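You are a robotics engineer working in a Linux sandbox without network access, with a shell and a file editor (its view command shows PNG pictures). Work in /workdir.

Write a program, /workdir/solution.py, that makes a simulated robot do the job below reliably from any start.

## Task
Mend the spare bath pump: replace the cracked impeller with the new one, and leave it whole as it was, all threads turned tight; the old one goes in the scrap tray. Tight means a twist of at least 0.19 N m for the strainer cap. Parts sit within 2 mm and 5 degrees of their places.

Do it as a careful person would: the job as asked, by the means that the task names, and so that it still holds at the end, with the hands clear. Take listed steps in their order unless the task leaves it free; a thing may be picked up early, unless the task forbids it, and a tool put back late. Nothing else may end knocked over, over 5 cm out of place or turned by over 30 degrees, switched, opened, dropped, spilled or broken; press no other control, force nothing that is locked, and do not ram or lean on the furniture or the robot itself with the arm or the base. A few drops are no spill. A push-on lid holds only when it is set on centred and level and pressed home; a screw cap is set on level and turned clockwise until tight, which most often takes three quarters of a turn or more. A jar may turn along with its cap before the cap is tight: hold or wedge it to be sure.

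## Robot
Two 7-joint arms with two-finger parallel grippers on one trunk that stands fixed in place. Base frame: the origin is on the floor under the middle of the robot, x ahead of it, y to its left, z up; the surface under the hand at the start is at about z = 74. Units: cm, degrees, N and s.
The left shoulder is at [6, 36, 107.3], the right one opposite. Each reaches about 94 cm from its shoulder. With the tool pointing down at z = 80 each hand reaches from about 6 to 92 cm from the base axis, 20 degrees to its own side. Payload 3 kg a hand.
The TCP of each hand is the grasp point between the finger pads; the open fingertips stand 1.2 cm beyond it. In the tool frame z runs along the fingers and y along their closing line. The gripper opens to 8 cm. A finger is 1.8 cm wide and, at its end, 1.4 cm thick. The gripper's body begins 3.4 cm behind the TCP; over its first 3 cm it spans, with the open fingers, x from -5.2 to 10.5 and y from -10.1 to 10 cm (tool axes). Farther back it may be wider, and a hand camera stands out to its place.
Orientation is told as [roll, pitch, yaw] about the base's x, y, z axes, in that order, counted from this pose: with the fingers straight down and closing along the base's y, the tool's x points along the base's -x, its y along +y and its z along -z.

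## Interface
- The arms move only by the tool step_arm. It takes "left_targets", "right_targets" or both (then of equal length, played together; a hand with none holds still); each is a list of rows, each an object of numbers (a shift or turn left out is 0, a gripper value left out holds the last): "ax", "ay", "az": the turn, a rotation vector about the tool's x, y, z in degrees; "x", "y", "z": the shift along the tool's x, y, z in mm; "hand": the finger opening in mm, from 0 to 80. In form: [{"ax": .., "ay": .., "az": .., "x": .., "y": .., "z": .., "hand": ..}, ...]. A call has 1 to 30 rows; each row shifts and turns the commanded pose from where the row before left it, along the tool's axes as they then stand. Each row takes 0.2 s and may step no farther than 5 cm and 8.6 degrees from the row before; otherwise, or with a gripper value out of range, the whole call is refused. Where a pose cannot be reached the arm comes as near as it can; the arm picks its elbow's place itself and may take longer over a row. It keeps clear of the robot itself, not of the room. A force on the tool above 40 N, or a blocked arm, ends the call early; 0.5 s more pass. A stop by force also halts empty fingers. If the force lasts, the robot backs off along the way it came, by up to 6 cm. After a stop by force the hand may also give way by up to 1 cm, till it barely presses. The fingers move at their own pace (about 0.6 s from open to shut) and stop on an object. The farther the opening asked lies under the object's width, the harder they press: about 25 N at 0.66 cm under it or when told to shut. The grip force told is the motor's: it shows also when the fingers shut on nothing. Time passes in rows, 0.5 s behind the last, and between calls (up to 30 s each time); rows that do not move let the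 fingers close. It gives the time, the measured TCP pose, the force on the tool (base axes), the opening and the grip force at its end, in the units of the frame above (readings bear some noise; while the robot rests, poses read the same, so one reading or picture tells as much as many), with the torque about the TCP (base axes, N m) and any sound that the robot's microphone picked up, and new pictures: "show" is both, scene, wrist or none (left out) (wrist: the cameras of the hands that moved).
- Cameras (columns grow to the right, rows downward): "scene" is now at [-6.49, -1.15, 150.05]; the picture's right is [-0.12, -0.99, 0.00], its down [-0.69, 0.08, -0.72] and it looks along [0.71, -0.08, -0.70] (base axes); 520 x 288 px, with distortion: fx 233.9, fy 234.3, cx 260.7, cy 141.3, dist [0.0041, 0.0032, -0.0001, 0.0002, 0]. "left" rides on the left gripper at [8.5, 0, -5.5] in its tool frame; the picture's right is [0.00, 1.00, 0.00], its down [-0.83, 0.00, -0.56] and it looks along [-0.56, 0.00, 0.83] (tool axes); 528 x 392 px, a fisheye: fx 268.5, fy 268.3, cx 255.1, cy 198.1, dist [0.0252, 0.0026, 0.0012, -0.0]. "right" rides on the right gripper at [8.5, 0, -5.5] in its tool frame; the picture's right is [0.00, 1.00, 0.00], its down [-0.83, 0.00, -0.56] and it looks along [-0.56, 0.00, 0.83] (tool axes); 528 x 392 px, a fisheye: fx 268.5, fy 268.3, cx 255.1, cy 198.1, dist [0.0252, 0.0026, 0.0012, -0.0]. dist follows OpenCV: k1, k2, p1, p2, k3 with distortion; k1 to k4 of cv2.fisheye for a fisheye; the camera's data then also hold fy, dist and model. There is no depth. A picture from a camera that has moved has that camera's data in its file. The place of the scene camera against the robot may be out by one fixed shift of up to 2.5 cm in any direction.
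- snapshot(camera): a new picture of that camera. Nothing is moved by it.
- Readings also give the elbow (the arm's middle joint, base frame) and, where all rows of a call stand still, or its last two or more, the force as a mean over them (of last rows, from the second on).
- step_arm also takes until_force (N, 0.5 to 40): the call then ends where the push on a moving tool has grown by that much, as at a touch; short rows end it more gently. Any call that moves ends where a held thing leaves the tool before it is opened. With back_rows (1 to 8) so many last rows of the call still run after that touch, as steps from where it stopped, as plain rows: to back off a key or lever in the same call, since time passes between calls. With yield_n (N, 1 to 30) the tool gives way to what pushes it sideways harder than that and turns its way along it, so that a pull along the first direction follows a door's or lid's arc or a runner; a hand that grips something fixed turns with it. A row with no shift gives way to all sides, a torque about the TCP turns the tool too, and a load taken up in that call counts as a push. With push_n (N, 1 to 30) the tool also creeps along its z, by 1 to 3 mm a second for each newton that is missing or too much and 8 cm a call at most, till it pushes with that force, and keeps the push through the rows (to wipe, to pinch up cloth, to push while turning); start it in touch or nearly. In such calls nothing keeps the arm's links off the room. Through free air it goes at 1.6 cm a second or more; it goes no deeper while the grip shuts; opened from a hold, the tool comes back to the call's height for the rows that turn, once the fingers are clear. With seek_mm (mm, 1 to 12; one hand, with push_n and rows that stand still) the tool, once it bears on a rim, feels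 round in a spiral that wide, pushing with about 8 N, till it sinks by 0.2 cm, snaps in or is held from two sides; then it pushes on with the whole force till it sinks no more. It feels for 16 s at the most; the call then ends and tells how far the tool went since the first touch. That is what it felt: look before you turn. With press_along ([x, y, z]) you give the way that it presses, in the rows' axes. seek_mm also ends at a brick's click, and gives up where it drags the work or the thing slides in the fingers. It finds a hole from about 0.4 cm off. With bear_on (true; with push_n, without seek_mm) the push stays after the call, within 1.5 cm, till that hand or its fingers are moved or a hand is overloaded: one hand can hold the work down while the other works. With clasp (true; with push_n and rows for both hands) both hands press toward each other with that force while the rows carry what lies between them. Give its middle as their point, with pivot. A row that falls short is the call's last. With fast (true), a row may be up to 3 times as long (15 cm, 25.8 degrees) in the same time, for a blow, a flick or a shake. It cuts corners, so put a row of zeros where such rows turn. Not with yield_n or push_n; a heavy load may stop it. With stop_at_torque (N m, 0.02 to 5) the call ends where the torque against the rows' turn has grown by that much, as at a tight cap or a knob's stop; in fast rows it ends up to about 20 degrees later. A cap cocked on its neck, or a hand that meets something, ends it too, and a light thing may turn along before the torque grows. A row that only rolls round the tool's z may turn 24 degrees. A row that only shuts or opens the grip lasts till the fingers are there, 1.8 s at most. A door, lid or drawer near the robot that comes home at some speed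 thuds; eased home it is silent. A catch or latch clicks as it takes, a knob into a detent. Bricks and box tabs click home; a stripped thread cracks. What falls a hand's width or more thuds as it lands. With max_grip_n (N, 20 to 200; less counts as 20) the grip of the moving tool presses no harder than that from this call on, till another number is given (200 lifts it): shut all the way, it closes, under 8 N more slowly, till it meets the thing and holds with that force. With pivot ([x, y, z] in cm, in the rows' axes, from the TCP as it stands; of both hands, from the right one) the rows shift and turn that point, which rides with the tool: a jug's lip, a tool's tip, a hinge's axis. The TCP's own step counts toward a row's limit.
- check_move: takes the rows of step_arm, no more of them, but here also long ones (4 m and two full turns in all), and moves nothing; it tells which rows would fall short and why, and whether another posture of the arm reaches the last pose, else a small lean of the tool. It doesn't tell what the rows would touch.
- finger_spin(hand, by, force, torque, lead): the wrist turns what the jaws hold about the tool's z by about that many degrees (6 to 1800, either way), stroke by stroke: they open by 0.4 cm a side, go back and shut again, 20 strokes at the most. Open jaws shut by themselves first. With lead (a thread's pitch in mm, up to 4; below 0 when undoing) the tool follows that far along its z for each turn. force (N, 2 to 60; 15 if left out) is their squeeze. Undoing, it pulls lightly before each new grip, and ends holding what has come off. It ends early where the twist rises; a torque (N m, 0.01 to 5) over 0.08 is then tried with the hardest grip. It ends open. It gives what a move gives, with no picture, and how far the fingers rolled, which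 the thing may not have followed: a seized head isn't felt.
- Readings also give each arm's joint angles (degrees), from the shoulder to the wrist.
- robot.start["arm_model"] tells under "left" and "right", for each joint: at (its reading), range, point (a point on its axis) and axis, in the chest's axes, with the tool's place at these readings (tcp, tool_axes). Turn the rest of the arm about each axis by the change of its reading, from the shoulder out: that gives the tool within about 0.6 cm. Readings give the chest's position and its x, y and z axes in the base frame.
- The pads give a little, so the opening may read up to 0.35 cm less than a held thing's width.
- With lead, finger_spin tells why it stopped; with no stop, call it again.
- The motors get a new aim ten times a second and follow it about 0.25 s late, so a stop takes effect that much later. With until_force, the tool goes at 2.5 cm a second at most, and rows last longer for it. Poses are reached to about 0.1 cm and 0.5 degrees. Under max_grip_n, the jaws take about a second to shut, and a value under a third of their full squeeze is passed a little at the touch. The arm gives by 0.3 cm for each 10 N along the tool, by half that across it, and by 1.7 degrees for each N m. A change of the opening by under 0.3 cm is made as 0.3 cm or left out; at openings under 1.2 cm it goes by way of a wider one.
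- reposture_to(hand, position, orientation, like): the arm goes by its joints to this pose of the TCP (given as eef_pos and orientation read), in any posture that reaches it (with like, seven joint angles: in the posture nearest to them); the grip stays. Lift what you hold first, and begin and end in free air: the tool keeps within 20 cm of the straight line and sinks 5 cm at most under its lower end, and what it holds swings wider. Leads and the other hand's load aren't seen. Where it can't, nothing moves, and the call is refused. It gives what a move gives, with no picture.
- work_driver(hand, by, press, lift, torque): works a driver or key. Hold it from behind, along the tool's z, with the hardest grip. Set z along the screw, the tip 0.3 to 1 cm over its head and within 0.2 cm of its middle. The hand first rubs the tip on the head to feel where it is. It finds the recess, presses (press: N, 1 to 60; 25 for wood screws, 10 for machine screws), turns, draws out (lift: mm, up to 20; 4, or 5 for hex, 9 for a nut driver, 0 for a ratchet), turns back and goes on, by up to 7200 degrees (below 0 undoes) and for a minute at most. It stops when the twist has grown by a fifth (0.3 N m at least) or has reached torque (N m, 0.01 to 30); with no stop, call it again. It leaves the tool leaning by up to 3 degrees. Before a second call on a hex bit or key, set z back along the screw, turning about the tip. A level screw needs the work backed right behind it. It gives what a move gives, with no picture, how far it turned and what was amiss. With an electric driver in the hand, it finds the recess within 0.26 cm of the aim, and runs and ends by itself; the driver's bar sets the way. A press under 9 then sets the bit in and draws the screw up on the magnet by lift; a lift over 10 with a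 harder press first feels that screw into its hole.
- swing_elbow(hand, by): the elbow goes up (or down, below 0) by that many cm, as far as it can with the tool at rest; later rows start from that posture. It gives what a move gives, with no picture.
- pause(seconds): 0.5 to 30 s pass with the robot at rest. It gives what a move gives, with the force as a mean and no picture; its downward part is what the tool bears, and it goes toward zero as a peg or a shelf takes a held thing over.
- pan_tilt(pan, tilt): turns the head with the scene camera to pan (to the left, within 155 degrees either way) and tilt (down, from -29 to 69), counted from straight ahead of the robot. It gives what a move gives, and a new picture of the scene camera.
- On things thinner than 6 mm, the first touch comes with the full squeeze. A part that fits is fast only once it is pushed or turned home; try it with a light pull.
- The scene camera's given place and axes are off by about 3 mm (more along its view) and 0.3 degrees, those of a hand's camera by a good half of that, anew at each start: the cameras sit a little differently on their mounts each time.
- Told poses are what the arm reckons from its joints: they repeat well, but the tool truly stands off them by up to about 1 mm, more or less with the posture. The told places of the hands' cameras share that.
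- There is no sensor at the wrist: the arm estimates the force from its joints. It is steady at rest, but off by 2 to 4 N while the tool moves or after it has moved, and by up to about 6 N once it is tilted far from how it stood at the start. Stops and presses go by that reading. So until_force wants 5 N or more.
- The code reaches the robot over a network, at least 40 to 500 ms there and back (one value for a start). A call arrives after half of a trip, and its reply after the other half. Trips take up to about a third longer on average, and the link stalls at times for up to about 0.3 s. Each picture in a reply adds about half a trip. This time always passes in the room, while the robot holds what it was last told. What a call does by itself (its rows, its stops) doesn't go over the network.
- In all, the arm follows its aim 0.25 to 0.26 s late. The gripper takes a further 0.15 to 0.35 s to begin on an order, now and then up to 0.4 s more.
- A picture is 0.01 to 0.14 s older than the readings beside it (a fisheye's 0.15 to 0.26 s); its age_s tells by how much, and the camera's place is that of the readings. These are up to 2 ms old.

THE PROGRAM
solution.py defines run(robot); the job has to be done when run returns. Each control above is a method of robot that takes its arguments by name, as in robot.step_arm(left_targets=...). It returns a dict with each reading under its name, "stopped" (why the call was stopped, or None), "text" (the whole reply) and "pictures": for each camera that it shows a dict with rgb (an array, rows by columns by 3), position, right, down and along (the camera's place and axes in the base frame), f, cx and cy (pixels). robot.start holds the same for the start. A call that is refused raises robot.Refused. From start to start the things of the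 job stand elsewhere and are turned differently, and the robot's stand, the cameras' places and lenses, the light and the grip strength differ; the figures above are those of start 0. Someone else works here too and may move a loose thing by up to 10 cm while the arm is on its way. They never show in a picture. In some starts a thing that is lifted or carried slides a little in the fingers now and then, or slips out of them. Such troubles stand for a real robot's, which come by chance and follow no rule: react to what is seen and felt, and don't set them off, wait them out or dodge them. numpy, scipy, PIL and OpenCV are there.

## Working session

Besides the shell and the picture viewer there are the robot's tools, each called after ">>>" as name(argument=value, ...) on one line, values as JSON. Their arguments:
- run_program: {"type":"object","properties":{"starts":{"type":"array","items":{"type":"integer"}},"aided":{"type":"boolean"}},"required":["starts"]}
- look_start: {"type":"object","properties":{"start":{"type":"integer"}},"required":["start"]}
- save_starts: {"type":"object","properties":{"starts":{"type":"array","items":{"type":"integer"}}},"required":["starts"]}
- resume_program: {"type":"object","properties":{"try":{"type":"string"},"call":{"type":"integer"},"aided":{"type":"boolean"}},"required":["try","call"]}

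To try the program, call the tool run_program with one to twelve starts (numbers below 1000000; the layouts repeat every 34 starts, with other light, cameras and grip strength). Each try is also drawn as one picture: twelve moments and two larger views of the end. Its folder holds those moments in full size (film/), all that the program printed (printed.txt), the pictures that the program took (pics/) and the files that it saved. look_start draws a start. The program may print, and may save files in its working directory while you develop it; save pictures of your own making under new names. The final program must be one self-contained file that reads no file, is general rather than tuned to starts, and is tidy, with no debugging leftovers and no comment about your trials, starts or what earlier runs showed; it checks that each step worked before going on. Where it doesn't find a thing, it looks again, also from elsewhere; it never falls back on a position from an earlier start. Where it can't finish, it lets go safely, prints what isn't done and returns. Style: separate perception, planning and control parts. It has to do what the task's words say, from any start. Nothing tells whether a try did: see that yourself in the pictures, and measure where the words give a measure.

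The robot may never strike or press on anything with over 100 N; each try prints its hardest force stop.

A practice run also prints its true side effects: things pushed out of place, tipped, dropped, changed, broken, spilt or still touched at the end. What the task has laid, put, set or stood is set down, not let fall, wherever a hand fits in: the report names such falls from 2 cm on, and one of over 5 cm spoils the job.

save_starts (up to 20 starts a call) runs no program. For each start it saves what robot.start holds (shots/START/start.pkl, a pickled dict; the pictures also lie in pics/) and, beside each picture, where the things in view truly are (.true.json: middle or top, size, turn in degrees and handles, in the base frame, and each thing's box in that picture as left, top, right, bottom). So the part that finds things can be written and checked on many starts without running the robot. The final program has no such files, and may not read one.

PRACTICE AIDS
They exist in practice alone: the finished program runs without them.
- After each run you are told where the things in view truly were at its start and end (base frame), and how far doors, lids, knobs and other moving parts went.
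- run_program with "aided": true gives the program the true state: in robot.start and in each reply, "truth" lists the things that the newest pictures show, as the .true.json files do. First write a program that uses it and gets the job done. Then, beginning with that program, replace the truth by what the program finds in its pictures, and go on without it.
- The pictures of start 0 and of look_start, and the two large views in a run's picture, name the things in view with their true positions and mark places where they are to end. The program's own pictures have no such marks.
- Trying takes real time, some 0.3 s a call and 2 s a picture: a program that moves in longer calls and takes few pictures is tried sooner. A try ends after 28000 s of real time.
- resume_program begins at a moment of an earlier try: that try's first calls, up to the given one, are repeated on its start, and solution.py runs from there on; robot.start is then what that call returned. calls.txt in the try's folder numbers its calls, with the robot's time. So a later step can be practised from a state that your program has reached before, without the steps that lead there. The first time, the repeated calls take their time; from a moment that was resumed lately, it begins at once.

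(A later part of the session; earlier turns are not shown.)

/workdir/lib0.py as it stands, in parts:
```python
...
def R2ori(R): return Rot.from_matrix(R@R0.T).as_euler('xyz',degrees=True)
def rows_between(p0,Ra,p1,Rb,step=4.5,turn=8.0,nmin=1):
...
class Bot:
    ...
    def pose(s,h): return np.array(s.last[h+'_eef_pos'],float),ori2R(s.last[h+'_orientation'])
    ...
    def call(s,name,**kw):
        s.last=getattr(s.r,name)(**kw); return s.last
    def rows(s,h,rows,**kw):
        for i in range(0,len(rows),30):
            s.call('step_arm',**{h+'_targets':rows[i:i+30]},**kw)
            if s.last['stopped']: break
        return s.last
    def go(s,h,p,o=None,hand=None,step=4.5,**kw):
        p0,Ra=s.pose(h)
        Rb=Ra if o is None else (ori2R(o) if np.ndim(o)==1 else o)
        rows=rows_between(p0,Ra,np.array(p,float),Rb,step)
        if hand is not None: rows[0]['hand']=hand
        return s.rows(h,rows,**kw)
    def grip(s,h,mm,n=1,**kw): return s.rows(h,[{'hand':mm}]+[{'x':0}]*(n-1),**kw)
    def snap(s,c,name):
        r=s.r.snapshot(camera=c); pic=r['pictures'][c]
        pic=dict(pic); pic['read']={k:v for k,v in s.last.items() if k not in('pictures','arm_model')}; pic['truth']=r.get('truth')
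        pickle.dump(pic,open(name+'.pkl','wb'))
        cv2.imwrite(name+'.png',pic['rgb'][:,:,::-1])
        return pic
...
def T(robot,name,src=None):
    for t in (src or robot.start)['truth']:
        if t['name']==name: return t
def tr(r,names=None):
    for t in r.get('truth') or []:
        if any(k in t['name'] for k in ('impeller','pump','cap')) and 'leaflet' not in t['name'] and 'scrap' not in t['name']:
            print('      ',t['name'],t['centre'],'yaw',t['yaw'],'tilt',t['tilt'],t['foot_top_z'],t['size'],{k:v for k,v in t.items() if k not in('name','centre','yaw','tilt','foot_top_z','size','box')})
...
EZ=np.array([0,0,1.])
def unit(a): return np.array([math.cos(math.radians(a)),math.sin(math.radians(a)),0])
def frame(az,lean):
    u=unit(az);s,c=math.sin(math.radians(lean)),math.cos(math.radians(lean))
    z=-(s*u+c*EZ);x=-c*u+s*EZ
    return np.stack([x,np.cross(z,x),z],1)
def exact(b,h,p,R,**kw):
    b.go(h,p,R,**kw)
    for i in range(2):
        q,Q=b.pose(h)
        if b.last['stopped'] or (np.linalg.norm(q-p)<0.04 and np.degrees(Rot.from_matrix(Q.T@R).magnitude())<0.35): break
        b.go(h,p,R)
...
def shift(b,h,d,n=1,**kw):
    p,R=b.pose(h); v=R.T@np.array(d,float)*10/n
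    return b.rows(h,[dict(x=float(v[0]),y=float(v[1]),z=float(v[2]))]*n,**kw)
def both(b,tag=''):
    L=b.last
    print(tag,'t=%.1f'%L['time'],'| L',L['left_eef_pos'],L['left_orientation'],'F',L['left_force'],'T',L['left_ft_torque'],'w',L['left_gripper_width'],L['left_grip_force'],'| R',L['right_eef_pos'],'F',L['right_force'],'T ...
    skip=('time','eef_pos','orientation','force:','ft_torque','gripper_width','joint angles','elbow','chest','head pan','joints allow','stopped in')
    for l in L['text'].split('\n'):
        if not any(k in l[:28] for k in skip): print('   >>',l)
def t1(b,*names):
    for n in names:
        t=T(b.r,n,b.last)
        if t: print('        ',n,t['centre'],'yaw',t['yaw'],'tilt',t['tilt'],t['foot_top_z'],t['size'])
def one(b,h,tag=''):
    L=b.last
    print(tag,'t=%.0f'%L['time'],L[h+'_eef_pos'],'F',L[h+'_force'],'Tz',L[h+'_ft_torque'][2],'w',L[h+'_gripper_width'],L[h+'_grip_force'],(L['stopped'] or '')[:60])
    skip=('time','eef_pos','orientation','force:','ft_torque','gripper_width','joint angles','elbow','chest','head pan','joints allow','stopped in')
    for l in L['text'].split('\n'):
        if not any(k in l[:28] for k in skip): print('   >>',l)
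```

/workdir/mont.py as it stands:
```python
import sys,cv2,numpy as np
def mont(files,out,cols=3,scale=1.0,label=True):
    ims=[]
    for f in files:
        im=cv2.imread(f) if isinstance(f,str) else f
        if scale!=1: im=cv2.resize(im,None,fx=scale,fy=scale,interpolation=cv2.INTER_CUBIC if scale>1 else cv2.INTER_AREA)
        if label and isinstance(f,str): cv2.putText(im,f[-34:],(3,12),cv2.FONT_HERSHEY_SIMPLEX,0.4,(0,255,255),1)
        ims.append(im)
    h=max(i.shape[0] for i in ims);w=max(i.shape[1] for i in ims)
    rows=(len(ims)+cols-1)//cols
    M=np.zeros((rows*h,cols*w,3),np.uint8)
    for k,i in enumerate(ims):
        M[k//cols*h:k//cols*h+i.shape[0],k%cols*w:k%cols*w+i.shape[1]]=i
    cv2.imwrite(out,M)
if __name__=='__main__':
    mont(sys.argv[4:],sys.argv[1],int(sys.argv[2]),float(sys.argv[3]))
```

>>> resume_program(try="runs/009_start7", call=184, aided=true)

```text
start 7: the program ran to its end; ended at 273 s after 37 calls; force stops 0; side effects: pump body is still touched; pump cover is still touched; picture: runs/010_start7/film.png
truly, at the start (base frame, cm): spare bath pump middle [49.9, -9.3, 78.1], turned -122.0 degrees; new impeller middle [72.5, -20.0, 75.9], turned -85.0 degrees; pump cover middle [49.0, -8.8, 82.9], turned -122.0 degrees; pump filter middle [49.0, -8.8, 83.8], turned -122.0 degrees; strainer cap middle [49.0, -8.8, 83.3], turned -122.0 degrees; pump scrap top [65.5, 23.9, 74.4], turned -63.0 degrees; scrap tray middle [65.5, 23.9, 74.8], turned -63.0 degrees; spare bath pump leaflet middle [95.1, 6.0, 87.3], turned -97.0 degrees; spares dish middle [72.5, -20.0, 74.8], turned -85.0 degrees
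truly, at the end (base frame, cm): spare bath pump middle [56.0, 5.0, 78.1], turned -7.0 degrees; new impeller middle [72.5, -20.0, 75.9], turned -85.0 degrees; pump cover middle [56.0, 3.9, 86.7], turned -7.0 degrees; pump filter middle [55.9, 18.0, 75.3], turned -7.0 degrees; strainer cap middle [44.1, 22.0, 76.3], turned 160.0 degrees; cracked impeller middle [55.9, 3.9, 82.1], turned -7.0 degrees; pump scrap top [65.5, 23.9, 74.4], turned -63.0 degrees; scrap tray middle [65.5, 23.9, 74.8], turned -63.0 degrees; spares dish middle [72.5, -20.0, 74.8], turned -85.0 degrees; spare bath pump leaflet middle [95.1, 6.0, 87.3], turned -97.0 degrees
=248 [55.88, 3.95, 85.38] F [1.1, -1.8, 2.7] Tz -0.42 w 4.47 18.2 
         pump filter [55.9, 3.9, 84.9] yaw -7.0 tilt 0 [83.5, 86.2] [4.5, 4.5, 2.6]
         pump cover [55.9, 3.9, 82.9] yaw -7.0 tilt 0 [81.6, 84.2] [4.7, 4.7, 2.6]
up t=249 [55.88, 3.93, 85.8] F [0.3, -0.6, 2.9] Tz -0.32 w 4.47 18.2 
         pump filter [55.9, 3.9, 85.3] yaw -7.0 tilt 0 [84.0, 86.6] [4.5, 4.5, 2.6]
         pump cover [55.9, 3.9, 82.9] yaw -7.0 tilt 0 [81.6, 84.2] [4.7, 4.7, 2.6]
up t=250 [55.9, 3.94, 86.39] F [-0.5, -1.4, 1.9] Tz -0.32 w 4.47 18.4 
         pump filter [55.9, 3.9, 85.9] yaw -7.0 tilt 0 [84.5, 87.2] [4.5, 4.5, 2.6]
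         pump cover [55.9, 3.9, 82.9] yaw -7.0 tilt 0 [81.6, 84.2] [4.7, 4.7, 2.6]
set t=257 [56.04, 17.97, 75.85] F [1.0, 0.1, 2.1] Tz -0.02 w 4.47 18.7 stopped in row 11 (left hand): the force on the tool changed by as much as was asked; the commanded pose now lies on the row's line, as far along as the tool got
   >> stopped in row 11 (left hand): the force on the tool changed by as much as was asked; the commanded pose now lies on the row's line, as far along as the tool got
         pump filter [56.1, 18.0, 75.3] yaw -7.0 tilt 0 [74.0, 76.7] [4.5, 4.5, 2.6]
         pump filter [55.9, 18.0, 75.3] yaw -7.0 tilt 0 [74.0, 76.6] [4.5, 4.5, 2.6]
grip t=268 [55.94, 3.94, 84.12] F [-1.8, -2.1, 1.2] Tz -0.06 w 2.54 17.8 
up t=269 [55.92, 3.93, 84.42] F [-1.9, -2.0, 0.2] Tz -0.18 w 2.54 17.1 
         pump cover [55.9, 3.9, 83.2] yaw -7.0 tilt 0 [81.9, 84.5] [4.7, 4.7, 2.6]
up t=270 [55.94, 3.92, 84.72] F [-1.9, -2.6, 1.7] Tz -0.19 w 2.54 17.1 
         pump cover [55.9, 3.9, 83.5] yaw -7.0 tilt 0 [82.2, 84.8] [4.7, 4.7, 2.6]
up t=270 [55.95, 3.94, 85.06] F [-1.6, -2.6, 0.9] Tz -0.22 w 2.54 16.8 
         pump cover [56.0, 3.9, 83.8] yaw -7.0 tilt 0 [82.5, 85.2] [4.7, 4.7, 2.6]
up t=271 [55.92, 3.93, 85.35] F [-1.2, -2.1, 1.2] Tz -0.19 w 2.54 16.9 
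         pump cover [55.9, 3.9, 84.1] yaw -7.0 tilt 0 [82.8, 85.4] [4.7, 4.7, 2.6]
       spare bath pump [56.0, 5.0, 78.1] yaw -7.0 tilt 0 [74.0, 82.2] [5.6, 7.7, 8.2] {}
       new impeller [72.5, -20.0, 75.9] yaw -85.0 tilt 0 [74.4, 77.4] [3.4, 3.4, 3.0] {}
       pump cover [55.9, 3.9, 86.6] yaw -7.0 tilt 0 [85.3, 87.9] [4.7, 4.7, 2.6] {}
       pump filter [55.9, 18.0, 75.3] yaw -7.0 tilt 0 [74.0, 76.6] [4.5, 4.5, 2.6] {}
       strainer cap [44.1, 22.0, 76.3] yaw 160.0 tilt 0 [74.0, 78.5] [5.7, 5.7, 4.6] {}
       cracked impeller [55.9, 3.9, 82.1] yaw -7.0 tilt 0 [80.6, 83.6] [3.4, 3.4, 3.0] {}
```

```bash
cd /workdir; D=$(ls -d runs/*/ | tail -1); head -18 ${D}printed.txt | cut -c1-130; python3 mont.py view/m.png 3 1.1 ${D}h[0-4].png ${D}w[1-4].png; tail -1 ${D}calls.txt
```

```text
grip46 t=244 [55.87, 3.95, 84.34] F [0.9, -3.1, 1.4] Tz -0.31 w 4.56 0.1 
grip43 t=245 [55.87, 3.95, 84.34] F [0.9, -2.9, 1.4] Tz -0.33 w 4.45 17.7 
grip40 t=246 [55.87, 3.95, 84.34] F [0.9, -3.0, 1.4] Tz -0.32 w 4.45 18.0 
grip37 t=246 [55.87, 3.95, 84.34] F [0.8, -3.0, 1.4] Tz -0.32 w 4.45 17.9 
up t=248 [55.9, 3.96, 84.86] F [1.6, -1.8, 2.2] Tz -0.4 w 4.47 18.7 
         pump filter [55.9, 3.9, 84.3] yaw -7.0 tilt 0 [83.0, 85.7] [4.5, 4.5, 2.6]
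         pump cover [55.9, 3.9, 82.9] yaw -7.0 tilt 0 [81.6, 84.2] [4.7, 4.7, 2.6]
up t=248 [55.88, 3.95, 85.38] F [1.1, -1.8, 2.7] Tz -0.42 w 4.47 18.2 
         pump filter [55.9, 3.9, 84.9] yaw -7.0 tilt 0 [83.5, 86.2] [4.5, 4.5, 2.6]
         pump cover [55.9, 3.9, 82.9] yaw -7.0 tilt 0 [81.6, 84.2] [4.7, 4.7, 2.6]
up t=249 [55.88, 3.93, 85.8] F [0.3, -0.6, 2.9] Tz -0.32 w 4.47 18.2 
         pump filter [55.9, 3.9, 85.3] yaw -7.0 tilt 0 [84.0, 86.6] [4.5, 4.5, 2.6]
         pump cover [55.9, 3.9, 82.9] yaw -7.0 tilt 0 [81.6, 84.2] [4.7, 4.7, 2.6]
up t=250 [55.9, 3.94, 86.39] F [-0.5, -1.4, 1.9] Tz -0.32 w 4.47 18.4 
         pump filter [55.9, 3.9, 85.9] yaw -7.0 tilt 0 [84.5, 87.2] [4.5, 4.5, 2.6]
         pump cover [55.9, 3.9, 82.9] yaw -7.0 tilt 0 [81.6, 84.2] [4.7, 4.7, 2.6]
set t=257 [56.04, 17.97, 75.85] F [1.0, 0.1, 2.1] Tz -0.02 w 4.47 18.7 stopped in row 11 (left hand): the force on the tool change
   >> stopped in row 11 (left hand): the force on the tool changed by as much as was asked; the commanded pose now lies on the row
221 272.9 s snapshot
```

View /workdir/view/m.png

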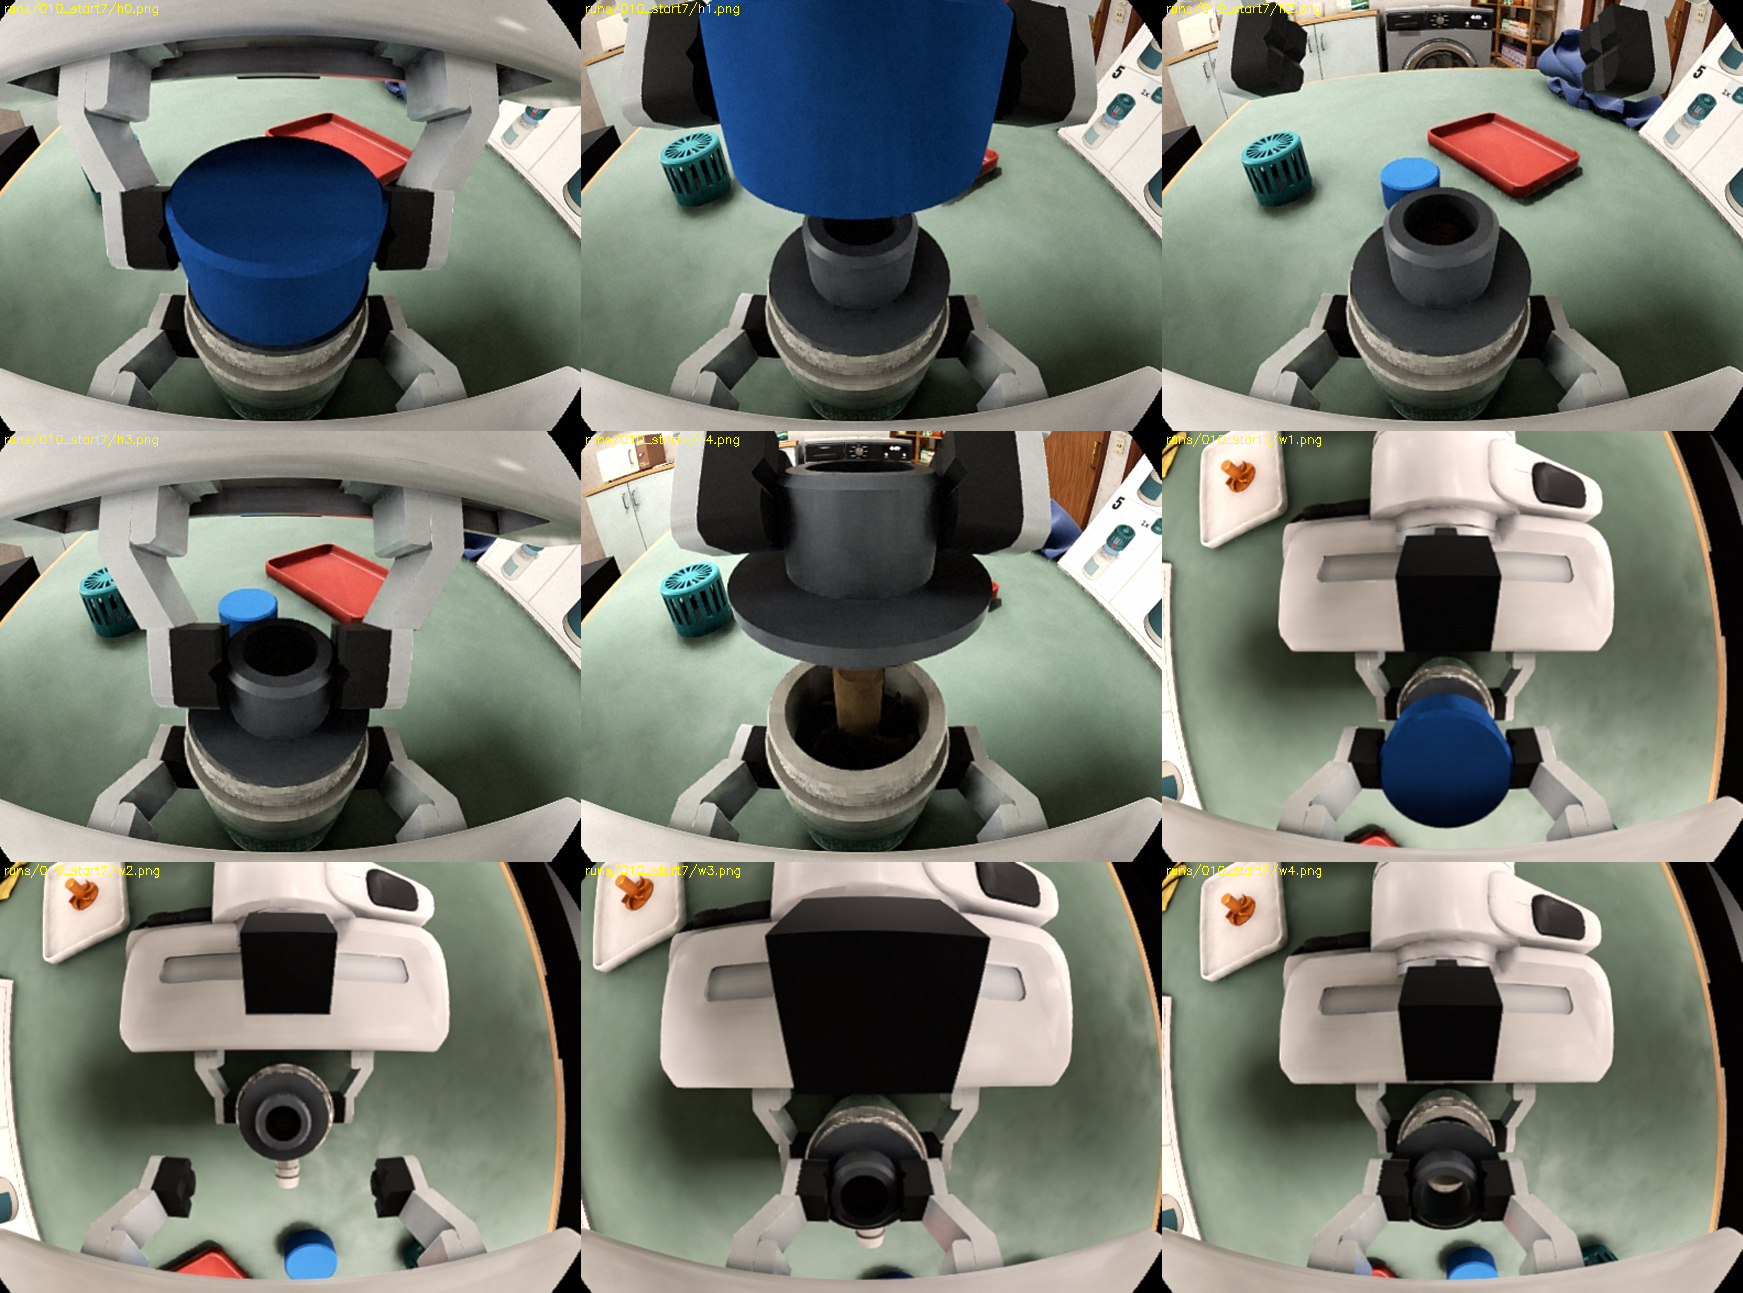

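```bash
cd /workdir; sed -i "s/'joints allow')/'joints allow','stopped in')/; s/L\['stopped'\] or '')/(L['stopped'] or '')[:60])/" lib0.py; cat > e8.py <<'E'
def run(robot):
    b=Bot(robot)
    H,W='right','left'
    P=np.array([55.95,3.92,0.]); aW=80; R=frame(aW,32)
    b.go(W,[58,12,88],R);b.go(W,[66,14,88],R); b.go(W,[66,14,77.2],R)
    shift(b,W,[0,0,-1.2],12,until_force=5); one(b,W,'set'); t1(b,'pump cover')
    b.grip(W,50); shift(b,W,[0,0,12],4); t1(b,'pump cover')
    b.go(W,P+88*EZ+unit(aW)*3.5,R); b.snap(H,'h0'); b.snap(W,'w0')
    b.grip(W,35); exact(b,W,P+83.9*EZ,R,step=2)
    b.grip(W,0,max_grip_n=200); one(b,W,'grip'); b.snap(H,'h1'); b.snap(W,'w1')
    for i in range(8):
        shift(b,W,[0,0,0.25]); one(b,W,'up'); t1(b,'cracked impeller')
    shift(b,W,[0,0,1.5],2); b.snap(H,'h2'); b.snap(W,'w2')
    shift(b,W,[0,0,3],2); b.snap(H,'h3')
    b.go(W,P+90*EZ+unit(aW)*5.5,R); b.snap(H,'h4'); b.snap(W,'w4'); tr(b.last)
E
cat lib0.py e8.py > solution.py
```

```text
(no output)
```

>>> resume_program(try="runs/010_start7", call=221, aided=true)

```text
start 7: the program ran to its end; ended at 301 s after 32 calls; force stops 0; side effects: pump body is still touched; pump worn is still touched; picture: runs/011_start7/film.png
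truly, at the start (base frame, cm): spare bath pump middle [49.9, -9.3, 78.1], turned -122.0 degrees; new impeller middle [72.5, -20.0, 75.9], turned -85.0 degrees; pump cover middle [49.0, -8.8, 82.9], turned -122.0 degrees; pump filter middle [49.0, -8.8, 83.8], turned -122.0 degrees; strainer cap middle [49.0, -8.8, 83.3], turned -122.0 degrees; pump scrap top [65.5, 23.9, 74.4], turned -63.0 degrees; scrap tray middle [65.5, 23.9, 74.8], turned -63.0 degrees; spare bath pump leaflet middle [95.1, 6.0, 87.3], turned -97.0 degrees; spares dish middle [72.5, -20.0, 74.8], turned -85.0 degrees
truly, at the end (base frame, cm): spare bath pump middle [55.9, 5.0, 78.1], turned -7.0 degrees; new impeller middle [72.5, -20.0, 75.9], turned -85.0 degrees; pump cover middle [66.0, 14.0, 75.3], turned -7.0 degrees; pump filter middle [55.9, 18.0, 75.3], turned -7.0 degrees; strainer cap middle [44.1, 22.0, 76.3], turned 160.0 degrees; cracked impeller middle [56.9, 9.3, 88.3], turned -6.0 degrees; pump scrap top [65.5, 23.9, 74.4], turned -63.0 degrees; scrap tray middle [65.5, 23.9, 74.8], turned -63.0 degrees; spares dish middle [72.5, -20.0, 74.8], turned -85.0 degrees; spare bath pump leaflet middle [95.1, 6.0, 87.3], turned -97.0 degrees
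set t=280 [66.02, 13.99, 76.54] F [0.2, -1.9, 0.7] Tz 0.04 w 2.52 20.9 stopped in row 12 (left hand): the force on the tool changed
         pump cover [66.0, 14.0, 75.3] yaw -7.0 tilt 0 [74.0, 76.6] [4.7, 4.7, 2.6]
         pump cover [66.0, 14.0, 75.3] yaw -7.0 tilt 0 [74.0, 76.6] [4.7, 4.7, 2.6]
grip t=290 [55.9, 3.89, 83.89] F [2.4, 0.2, 2.8] Tz -0.25 w 1.07 36.4 
up t=291 [55.91, 3.9, 84.12] F [2.2, -0.9, 2.2] Tz -0.35 w 1.07 35.7 
         cracked impeller [55.9, 3.9, 82.3] yaw -7.0 tilt 0 [80.8, 83.9] [3.4, 3.4, 3.0]
up t=292 [55.88, 3.9, 84.36] F [2.4, -0.1, 2.3] Tz -0.37 w 1.07 36.7 
         cracked impeller [55.9, 3.9, 82.6] yaw -7.0 tilt 0 [81.1, 84.1] [3.4, 3.4, 3.0]
up t=293 [55.89, 3.91, 84.64] F [2.5, -0.2, 1.7] Tz -0.39 w 1.07 35.9 
         cracked impeller [55.9, 3.9, 82.9] yaw -7.0 tilt 0 [81.4, 84.4] [3.4, 3.4, 3.0]
up t=294 [55.92, 3.9, 84.85] F [3.4, -0.2, 1.4] Tz -0.42 w 1.07 36.5 
         cracked impeller [55.9, 3.9, 83.1] yaw -7.0 tilt 0 [81.6, 84.6] [3.4, 3.4, 3.0]
up t=294 [55.89, 3.9, 85.09] F [2.5, -0.3, 1.4] Tz -0.39 w 1.07 35.7 
         cracked impeller [55.9, 3.9, 83.3] yaw -7.0 tilt 0 [81.8, 84.8] [3.4, 3.4, 3.0]
up t=295 [55.91, 3.91, 85.33] F [3.1, -0.6, 1.5] Tz -0.4 w 1.07 36.0 
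         cracked impeller [55.9, 3.9, 83.6] yaw -7.0 tilt 0 [82.1, 85.1] [3.4, 3.4, 3.0]
up t=296 [55.92, 3.9, 85.6] F [1.9, -0.7, 1.1] Tz -0.39 w 1.07 36.1 
         cracked impeller [55.9, 3.9, 83.8] yaw -7.0 tilt 0 [82.3, 85.3] [3.4, 3.4, 3.0]
up t=297 [55.89, 3.9, 85.83] F [1.1, -0.6, 1.1] Tz -0.37 w 1.07 36.2 
         cracked impeller [55.9, 3.9, 84.1] yaw -7.0 tilt 0 [82.6, 85.6] [3.4, 3.4, 3.0]
       spare bath pump [55.9, 5.0, 78.1] yaw -7.0 tilt 0 [74.0, 82.2] [5.6, 7.7, 8.2] {}
       new impeller [72.5, -20.0, 75.9] yaw -85.0 tilt 0 [74.4, 77.4] [3.4, 3.4, 3.0] {}
       pump cover [66.0, 14.0, 75.3] yaw -7.0 tilt 0 [74.0, 76.6] [4.7, 4.7, 2.6] {}
       pump filter [55.9, 18.0, 75.3] yaw -7.0 tilt 0 [74.0, 76.6] [4.5, 4.5, 2.6] {}
       strainer cap [44.1, 22.0, 76.3] yaw 160.0 tilt 0 [74.0, 78.5] [5.7, 5.7, 4.6] {}
       cracked impeller [56.8, 9.3, 88.3] yaw -6.0 tilt 1 [86.7, 89.8] [3.4, 3.4, 3.0] {}
```

```bash
cd /workdir; D=$(ls -d runs/*/ | tail -1); head -8 ${D}printed.txt | cut -c1-130; python3 mont.py view/m.png 3 1.1 ${D}h[0-4].png ${D}w[0-4].png; tail -1 ${D}calls.txt
```

```text
set t=280 [66.02, 13.99, 76.54] F [0.2, -1.9, 0.7] Tz 0.04 w 2.52 20.9 stopped in row 12 (left hand): the force on the tool change
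         pump cover [66.0, 14.0, 75.3] yaw -7.0 tilt 0 [74.0, 76.6] [4.7, 4.7, 2.6]
         pump cover [66.0, 14.0, 75.3] yaw -7.0 tilt 0 [74.0, 76.6] [4.7, 4.7, 2.6]
grip t=290 [55.9, 3.89, 83.89] F [2.4, 0.2, 2.8] Tz -0.25 w 1.07 36.4 
up t=291 [55.91, 3.9, 84.12] F [2.2, -0.9, 2.2] Tz -0.35 w 1.07 35.7 
         cracked impeller [55.9, 3.9, 82.3] yaw -7.0 tilt 0 [80.8, 83.9] [3.4, 3.4, 3.0]
up t=292 [55.88, 3.9, 84.36] F [2.4, -0.1, 2.3] Tz -0.37 w 1.07 36.7 
         cracked impeller [55.9, 3.9, 82.6] yaw -7.0 tilt 0 [81.1, 84.1] [3.4, 3.4, 3.0]
253 300.9 s snapshot
```

View /workdir/view/m.png

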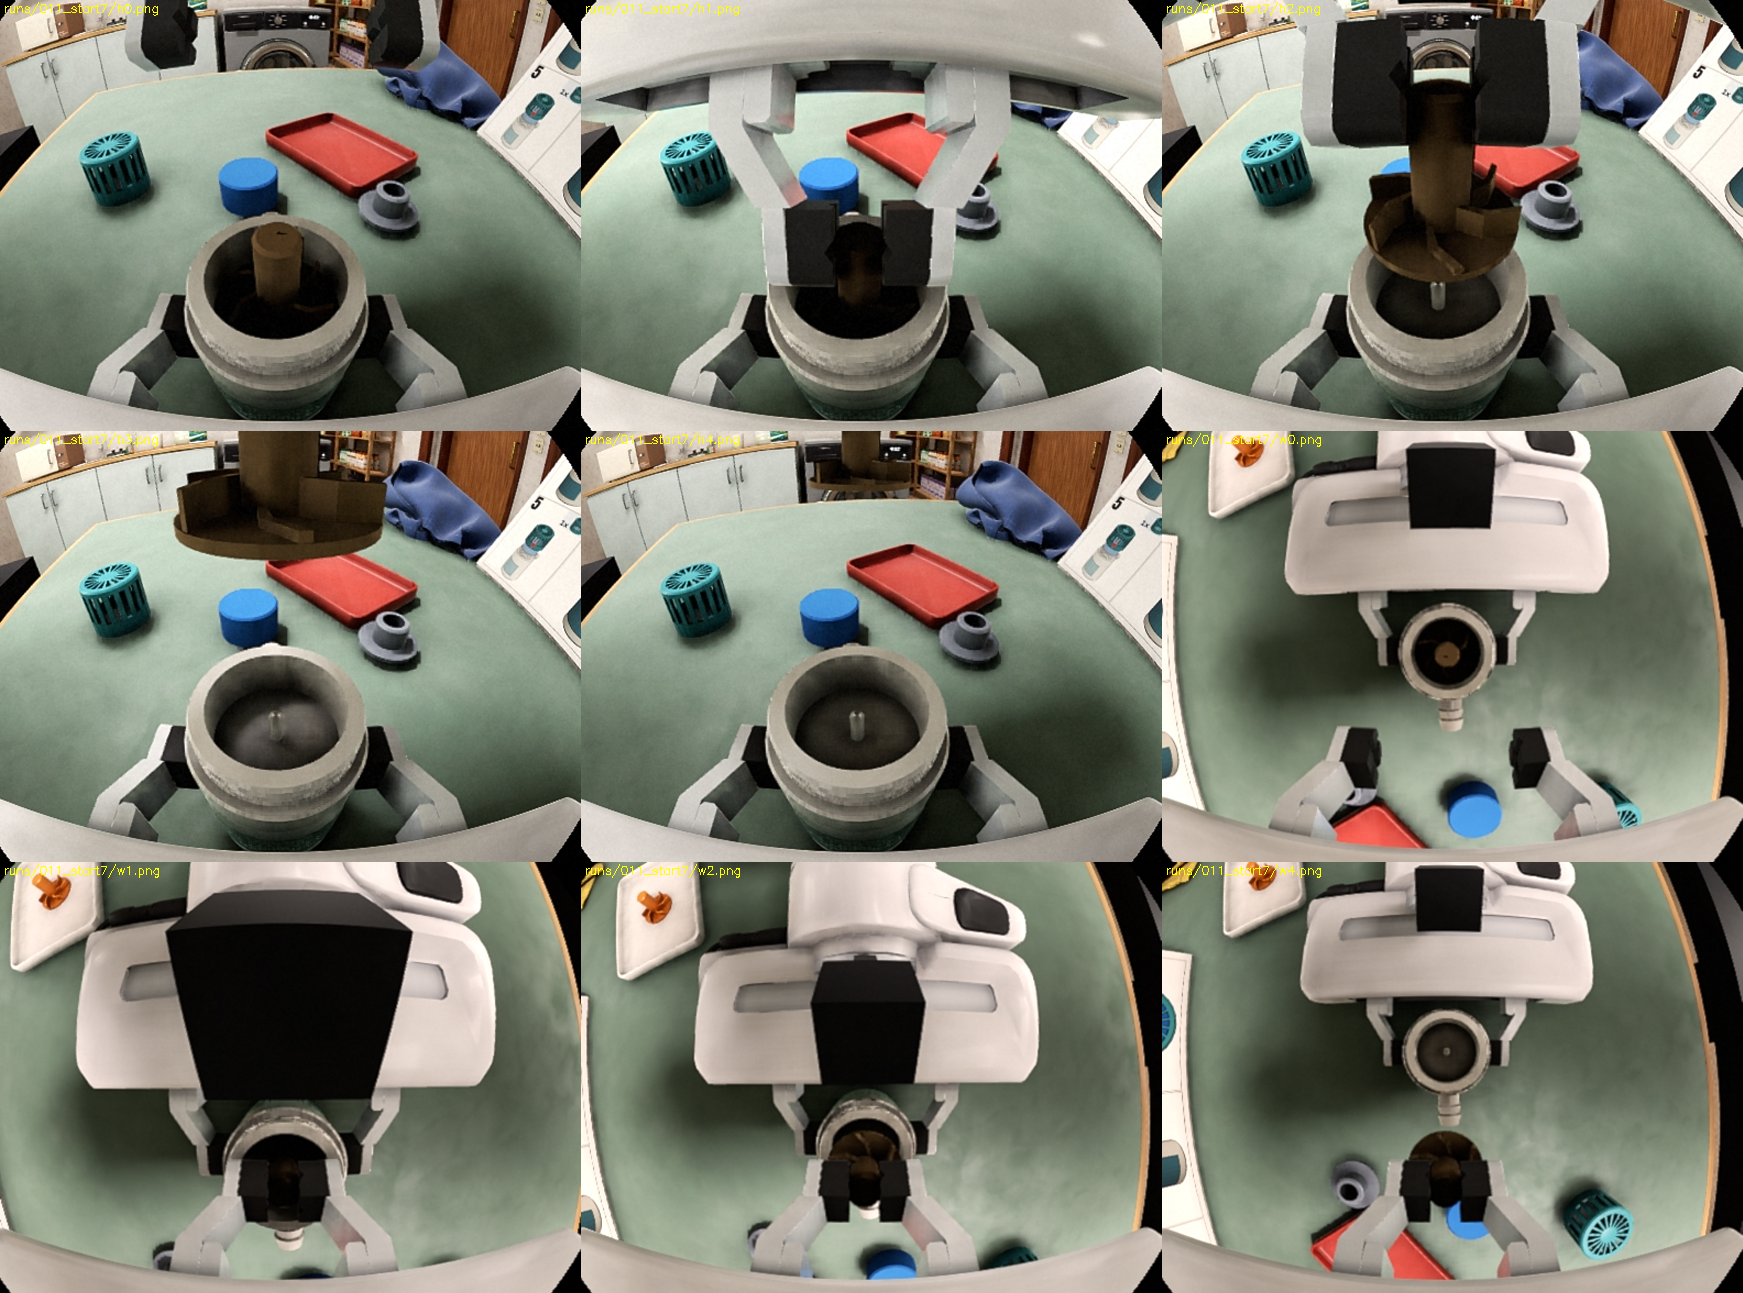

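```bash
cd /workdir; cat > e9.py <<'E'
def run(robot):
    b=Bot(robot)
    H,W='right','left'
    P=np.array([55.9,3.895,0.]); aW=80; R=frame(aW,32)
    for d in [(0,0),(0.05,0),(0.1,0),(0.15,0),(0,0.1),(0,-0.1),(0,0.15),(0,-0.15),(0.25,0),(0,0.25)]:
        Q=P+np.array([d[0],d[1],0])
        exact(b,W,Q+85.9*EZ,R,step=2); p0=b.pose(W)[0]
        shift(b,W,[0,0,-2.2],15,until_force=5)
        t=T(robot,'cracked impeller',b.last)
        print(d,np.round(p0-P,2)[:2],'->',np.round(b.pose(W)[0]-P,2),b.last[W+'_force'],t and (t['centre'],t['tilt']),bool(b.last['stopped']))
        shift(b,W,[0,0,85.9-b.pose(W)[0][2]],3)
E
cat lib0.py e9.py > solution.py
```

```text
(no output)
```

>>> resume_program(try="runs/011_start7", call=253, aided=true)

```text
start 7: the program ran to its end; ended at 366 s after 47 calls; force stops 0; side effects: pump body is still touched; pump worn is still touched; picture: runs/012_start7/film.png
truly, at the start (base frame, cm): spare bath pump middle [49.9, -9.3, 78.1], turned -122.0 degrees; new impeller middle [72.5, -20.0, 75.9], turned -85.0 degrees; pump cover middle [49.0, -8.8, 82.9], turned -122.0 degrees; pump filter middle [49.0, -8.8, 83.8], turned -122.0 degrees; strainer cap middle [49.0, -8.8, 83.3], turned -122.0 degrees; pump scrap top [65.5, 23.9, 74.4], turned -63.0 degrees; scrap tray middle [65.5, 23.9, 74.8], turned -63.0 degrees; spare bath pump leaflet middle [95.1, 6.0, 87.3], turned -97.0 degrees; spares dish middle [72.5, -20.0, 74.8], turned -85.0 degrees
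truly, at the end (base frame, cm): spare bath pump middle [56.0, 5.0, 78.1], turned -7.0 degrees; new impeller middle [72.5, -20.0, 75.9], turned -85.0 degrees; pump cover middle [66.0, 14.0, 75.3], turned -7.0 degrees; pump filter middle [55.9, 18.0, 75.3], turned -7.0 degrees; strainer cap middle [44.1, 22.0, 76.3], turned 160.0 degrees; cracked impeller middle [56.0, 4.2, 84.2], turned -5.0 degrees; pump scrap top [65.5, 23.9, 74.4], turned -63.0 degrees; scrap tray middle [65.5, 23.9, 74.8], turned -63.0 degrees; spares dish middle [72.5, -20.0, 74.8], turned -85.0 degrees; spare bath pump leaflet middle [95.1, 6.0, 87.3], turned -97.0 degrees
(0, 0) [-0.01  0.  ] -> [1.000e-02 6.000e-02 8.386e+01] [-0.2, -2.4, 4.7] ([55.9, 4.0, 82.1], 0) False
(0.05, 0) [ 0.04 -0.  ] -> [0.000e+00 4.000e-02 8.485e+01] [-0.6, -1.8, 1.8] ([55.9, 3.9, 83.1], 0) True
(0.1, 0) [0.15 0.04] -> [ 6.000e-02 -2.000e-02  8.487e+01] [-1.8, -1.1, 3.2] ([56.0, 3.9, 83.1], 0) True
(0.15, 0) [ 0.15 -0.02] -> [ 9.00e-02 -2.00e-02  8.49e+01] [-0.9, -0.8, 2.5] ([56.0, 3.9, 83.1], 0) True
(0, 0.1) [-0.02 -0.04] -> [-2.000e-02  4.000e-02  8.387e+01] [1.1, -1.9, 3.9] ([55.9, 3.9, 82.1], 0) False
(0, -0.1) [-0.06 -0.19] -> [-1.000e-02 -1.000e-01  8.388e+01] [-0.8, -0.9, 3.2] ([55.9, 3.8, 82.1], 1) False
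(0, 0.15) [-0.02  0.1 ] -> [-1.000e-02  1.400e-01  8.386e+01] [-0.5, -1.5, 3.8] ([55.9, 4.0, 82.1], 0) False
(0, -0.15) [ 0.01 -0.08] -> [-2.000e-02 -2.000e-02  8.482e+01] [-1.8, -1.2, 2.7] ([55.9, 3.9, 83.1], 1) True
(0.25, 0) [0.28 0.04] -> [2.1e-01 4.0e-02 8.5e+01] [0.6, -1.1, 2.5] ([56.1, 3.9, 83.2], 1) True
(0, 0.25) [-0.04  0.27] -> [3.000e-02 2.000e-01 8.488e+01] [-0.4, -0.6, 2.9] ([56.0, 4.1, 83.1], 1) True
```

```bash
cd /workdir; cat > e10.py <<'E'
def run(robot):
    np.set_printoptions(suppress=True)
    b=Bot(robot)
    H,W='right','left'
    P=np.array([55.9,3.895,0.]); aW=80; R=frame(aW,32)
    def rel(d,n,**kw):
        v=R.T@np.array(d,float)*10/n
        b.rows(W,[dict(x=float(v[0]),y=float(v[1]),z=float(v[2]))]*n,**kw)
    def err(z):
        p,Q=b.pose(W); return np.round(p-P-z*EZ,2),np.round(np.degrees(Rot.from_matrix(Q@R.T).as_rotvec()),1)
    def absgo(p):
        b.call('reposture_to',hand=W,position=[float(x) for x in p],orientation=[float(x) for x in R2ori(R)],like=b.last[W+'_joint angles'])
    rel([0,0,3],3)
    t=b.last['time']; absgo(P+89*EZ); print('abs',err(89),b.last['time']-t)
    for d in [(0,0,1),(1,0,0),(-1,0,0),(0,2,0),(0,0,0),(0,5,3)]:
        rel(d,2); rel(-np.array(d),2); e1=err(89); rel([0,0,-2],4); e2=err(87); rel([0,0,-1],6); e3=err(86)
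        print(d,e1[0],e2[0],*e3); rel([0,0,3],3)
    for d in [(0.1,0),(0,-0.2),(0.25,0.1),(-0.2,0.1)]:
        absgo(P+88*EZ+np.array([*d,0])); rel([0,0,-2.6],4); e=err(0)[0]; t=b.last['time']
        b.rows(W,[{'x':0}]*3,push_n=8,seek_mm=4,press_along=[float(x) for x in R.T@-EZ])
        print(d,e,err(0)[0],'%.1f'%(b.last['time']-t)); one(b,W); t1(b,'cracked impeller','spare bath pump')
        rel([0,0,4],6)
E
cat lib0.py e10.py > solution.py
```

```text
(no output)
```

>>> resume_program(try="runs/011_start7", call=253, aided=true)

```text
start 7: the program ran to its end; ended at 419 s after 48 calls; force stops 0; side effects: pump body is still touched; pump worn is still touched; picture: runs/013_start7/film.png
truly, at the start (base frame, cm): spare bath pump middle [49.9, -9.3, 78.1], turned -122.0 degrees; new impeller middle [72.5, -20.0, 75.9], turned -85.0 degrees; pump cover middle [49.0, -8.8, 82.9], turned -122.0 degrees; pump filter middle [49.0, -8.8, 83.8], turned -122.0 degrees; strainer cap middle [49.0, -8.8, 83.3], turned -122.0 degrees; pump scrap top [65.5, 23.9, 74.4], turned -63.0 degrees; scrap tray middle [65.5, 23.9, 74.8], turned -63.0 degrees; spare bath pump leaflet middle [95.1, 6.0, 87.3], turned -97.0 degrees; spares dish middle [72.5, -20.0, 74.8], turned -85.0 degrees
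truly, at the end (base frame, cm): spare bath pump middle [55.9, 5.0, 78.1], turned -6.0 degrees; new impeller middle [72.5, -20.0, 75.9], turned -85.0 degrees; pump cover middle [66.0, 14.0, 75.3], turned -7.0 degrees; pump filter middle [55.9, 18.0, 75.3], turned -7.0 degrees; strainer cap middle [44.1, 22.0, 76.3], turned 160.0 degrees; cracked impeller middle [56.1, 4.2, 85.8], turned 2.0 degrees; pump scrap top [65.5, 23.9, 74.4], turned -63.0 degrees; scrap tray middle [65.5, 23.9, 74.8], turned -63.0 degrees; spares dish middle [72.5, -20.0, 74.8], turned -85.0 degrees; spare bath pump leaflet middle [95.1, 6.0, 87.3], turned -97.0 degrees
abs (array([-0.03,  0.04, -0.08]), array([-0. , -0.1,  0.1])) 1.0
(0, 0, 1) [-0.01 -0.04 -0.01] [ 0.   -0.06  0.04] [-0.01 -0.    0.07] [-0.  -0.1  0.1]
(1, 0, 0) [-0.04 -0.04  0.02] [-0.03 -0.04  0.06] [ 0.02 -0.02  0.  ] [-0.  -0.1  0.1]
(-1, 0, 0) [-0.01  0.04  0.02] [-0.02  0.02  0.11] [ 0.02 -0.    0.09] [-0.  -0.1  0.1]
(0, 2, 0) [0.01 0.02 0.1 ] [-0.01 -0.02  0.07] [ 0.01 -0.02  0.11] [-0.  -0.1  0.1]
(0, 0, 0) [-0.02  0.04  0.13] [-0.01  0.04  0.14] [0.02 0.   0.14] [-0.  -0.1  0.1]
(0, 5, 3) [0.03 0.02 0.12] [0.03 0.02 0.21] [ 0.04 -0.    0.19] [-0.  -0.1  0.1]
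(0.1, 0) [ 0.1  -0.   85.46] [-0.39  0.06 83.84] 18.4
 t=363 [55.51, 3.96, 83.84] F [5.8, -3.7, 10.5] Tz -0.03 w 1.07 36.1 
   >> the left tool went since the first touch: [-0.41, 0.09, -0.02]
         cracked impeller [55.5, 4.0, 82.1] yaw -5.0 tilt 0 [80.6, 83.6] [3.4, 3.4, 3.0]
         spare bath pump [55.7, 5.0, 78.1] yaw -6.0 tilt 0 [74.0, 82.2] [5.6, 7.7, 8.2]
(0, -0.2) [-0.01 -0.25 85.41] [-0.26 -0.08 83.79] 18.6
 t=386 [55.64, 3.82, 83.79] F [4.1, -2.1, 8.1] Tz -0.05 w 1.07 35.6 
   >> the left tool went since the first touch: [-0.24, 0.09, -0.11]
         cracked impeller [55.7, 3.8, 82.1] yaw 0.0 tilt 0 [80.6, 83.6] [3.4, 3.4, 3.0]
         spare bath pump [55.8, 4.9, 78.1] yaw -6.0 tilt 0 [74.0, 82.2] [5.6, 7.7, 8.2]
(0.25, 0.1) [ 0.25  0.06 85.44] [-0.05  0.1  83.8 ] 4.7
 t=395 [55.85, 4.0, 83.8] F [-0.9, -1.3, 2.0] Tz 0.02 w 1.07 36.2 stopped in row 3 (left hand): it sank and bears again, or is
   >> the left tool went since the first touch: [-0.3, 0.05, -1.58]
         cracked impeller [55.9, 4.0, 82.1] yaw 1.0 tilt 0 [80.6, 83.6] [3.4, 3.4, 3.0]
         spare bath pump [55.9, 5.0, 78.1] yaw -6.0 tilt 0 [74.0, 82.2] [5.6, 7.7, 8.2]
(-0.2, 0.1) [-0.18  0.08 85.42] [ 0.11  0.16 83.79] 18.3
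 t=417 [56.01, 4.06, 83.79] F [-6.3, -2.0, 11.6] Tz -0.12 w 1.07 36.2 
   >> the left tool went since the first touch: [0.26, 0.13, 0.0]
         cracked impeller [56.0, 4.1, 82.1] yaw 2.0 tilt 0 [80.6, 83.6] [3.4, 3.4, 3.0]
         spare bath pump [56.1, 5.1, 78.1] yaw -6.0 tilt 0 [74.0, 82.2] [5.6, 7.7, 8.2]
```

```bash
cd /workdir; D=$(ls -d runs/*/ | tail -1); head -8 ${D}printed.txt | cut -c1-130
```

```text
abs (array([-0.03,  0.04, -0.08]), array([-0. , -0.1,  0.1])) 1.0
(0, 0, 1) [-0.01 -0.04 -0.01] [ 0.   -0.06  0.04] [-0.01 -0.    0.07] [-0.  -0.1  0.1]
(1, 0, 0) [-0.04 -0.04  0.02] [-0.03 -0.04  0.06] [ 0.02 -0.02  0.  ] [-0.  -0.1  0.1]
(-1, 0, 0) [-0.01  0.04  0.02] [-0.02  0.02  0.11] [ 0.02 -0.    0.09] [-0.  -0.1  0.1]
(0, 2, 0) [0.01 0.02 0.1 ] [-0.01 -0.02  0.07] [ 0.01 -0.02  0.11] [-0.  -0.1  0.1]
(0, 0, 0) [-0.02  0.04  0.13] [-0.01  0.04  0.14] [0.02 0.   0.14] [-0.  -0.1  0.1]
(0, 5, 3) [0.03 0.02 0.12] [0.03 0.02 0.21] [ 0.04 -0.    0.19] [-0.  -0.1  0.1]
(0.1, 0) [ 0.1  -0.   85.46] [-0.39  0.06 83.84] 18.4
```

```bash
cd /workdir; cat >> lib0.py <<'E'
np.set_printoptions(suppress=True,precision=2)
class CA:
    def __init__(s,b,h): s.b=b; s.h=h; s.p,s.R=b.pose(h)
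    def to(s,p,R=None,step=4.5,hand=None,turn=8,**kw):
        R=s.R if R is None else R; p=np.array(p,float)
        rows=rows_between(s.p,s.R,p,R,step,turn)
        if hand is not None: rows[0]['hand']=hand
        L=s.b.rows(s.h,rows,**kw)
        if L['stopped'] or 'push_n' in kw: s.p,s.R=s.b.pose(s.h)
        else: s.p,s.R=p,R
        return L
    def by(s,d,**kw): return s.to(s.p+np.array(d,float),**kw)
    def ab(s,p,R):
        s.b.call('reposture_to',hand=s.h,position=[float(x) for x in p],orientation=[float(x) for x in R2ori(R)],like=s.b.last[s.h+'_joint angles']); s.p,s.R=np.array(p,float),R
    def go(s,p,R=None,**kw):
        s.to(p,R,**kw); s.ab(s.p,s.R)
    def grip(s,w,**kw): return s.b.grip(s.h,w,**kw)
    def pos(s): return s.b.pose(s.h)[0]
def cen(b,n):
    return np.array(T(b.r,n,b.last)['centre'])*[1,1,0]
E
cat > e11.py <<'E'
def run(robot):
    b=Bot(robot); H,W='right','left'; a=CA(b,W)
    P=np.array([55.92,3.92,0.]); aW=80; R=frame(aW,32)
    def trials(name,zh,zs,ds,F=12):
        for d in ds:
            Q=P+np.array([*d,0]); a.go(Q+(zh+1)*EZ,R); a.to(Q+zh*EZ,step=.5)
            L=a.to(Q+(zs-0.5)*EZ,step=0.15,until_force=F); t=T(robot,name,L)
            print(name[-6:],d,a.pos()-P-zs*EZ,L[W+'_force'],t and (t['centre'],t['tilt']),bool(L['stopped']))
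            if d!=ds[-1]: a.to(Q+(zh+1)*EZ,step=.7)
    trials('cracked impeller',85.5,83.86,[(0.1,0),(0.2,0),(0,-0.2),(0,0.2),(0.3,0),(0,0)])
    a.grip(35); a.by([0,1,6]); t1(b,'cracked impeller')
    C=np.array([66.02,13.99,0]); a.go(C+88*EZ,R,hand=50); a.go(C+79*EZ); a.to(C+76.55*EZ,step=1); a.grip(0); a.by([0,0,12]); a.to(P+88*EZ)
    trials('pump cover',86.5,84.15,[(0.1,0),(0.2,0),(0,-0.2),(0,0.2),(0.3,0),(0,0.3),(0,0)])
    a.grip(50); a.by([0,1,6]); t1(b,'pump cover')
    C=cen(b,'pump filter'); a.go(C+88*EZ,R,hand=70); a.go(C+79*EZ); a.to(C+75.85*EZ,step=1); a.grip(0); a.by([0,0,12]); a.to(P+88*EZ)
    trials('pump filter',86.5,84.35,[(0.1,0),(0.2,0),(0,-0.2),(0,0.2),(0.3,0),(0,0.3),(0,0)])
    a.grip(70); a.by([0,1,6]); t1(b,'pump filter')
    C=cen(b,'strainer cap'); a.go(C+88*EZ,R,hand=80); a.go(C+81*EZ); a.to(C+77.2*EZ,step=1); a.grip(0); a.by([0,0,12.5]); a.to(P+89.7*EZ)
    trials('strainer cap',88.7,85.1,[(0.1,0),(0.2,0),(0,-0.2),(0,0.2),(0.3,0),(0,0.3),(0,0)])
    b.snap(H,'h0')
E
cat lib0.py e11.py > solution.py
```

```text
(no output)
```

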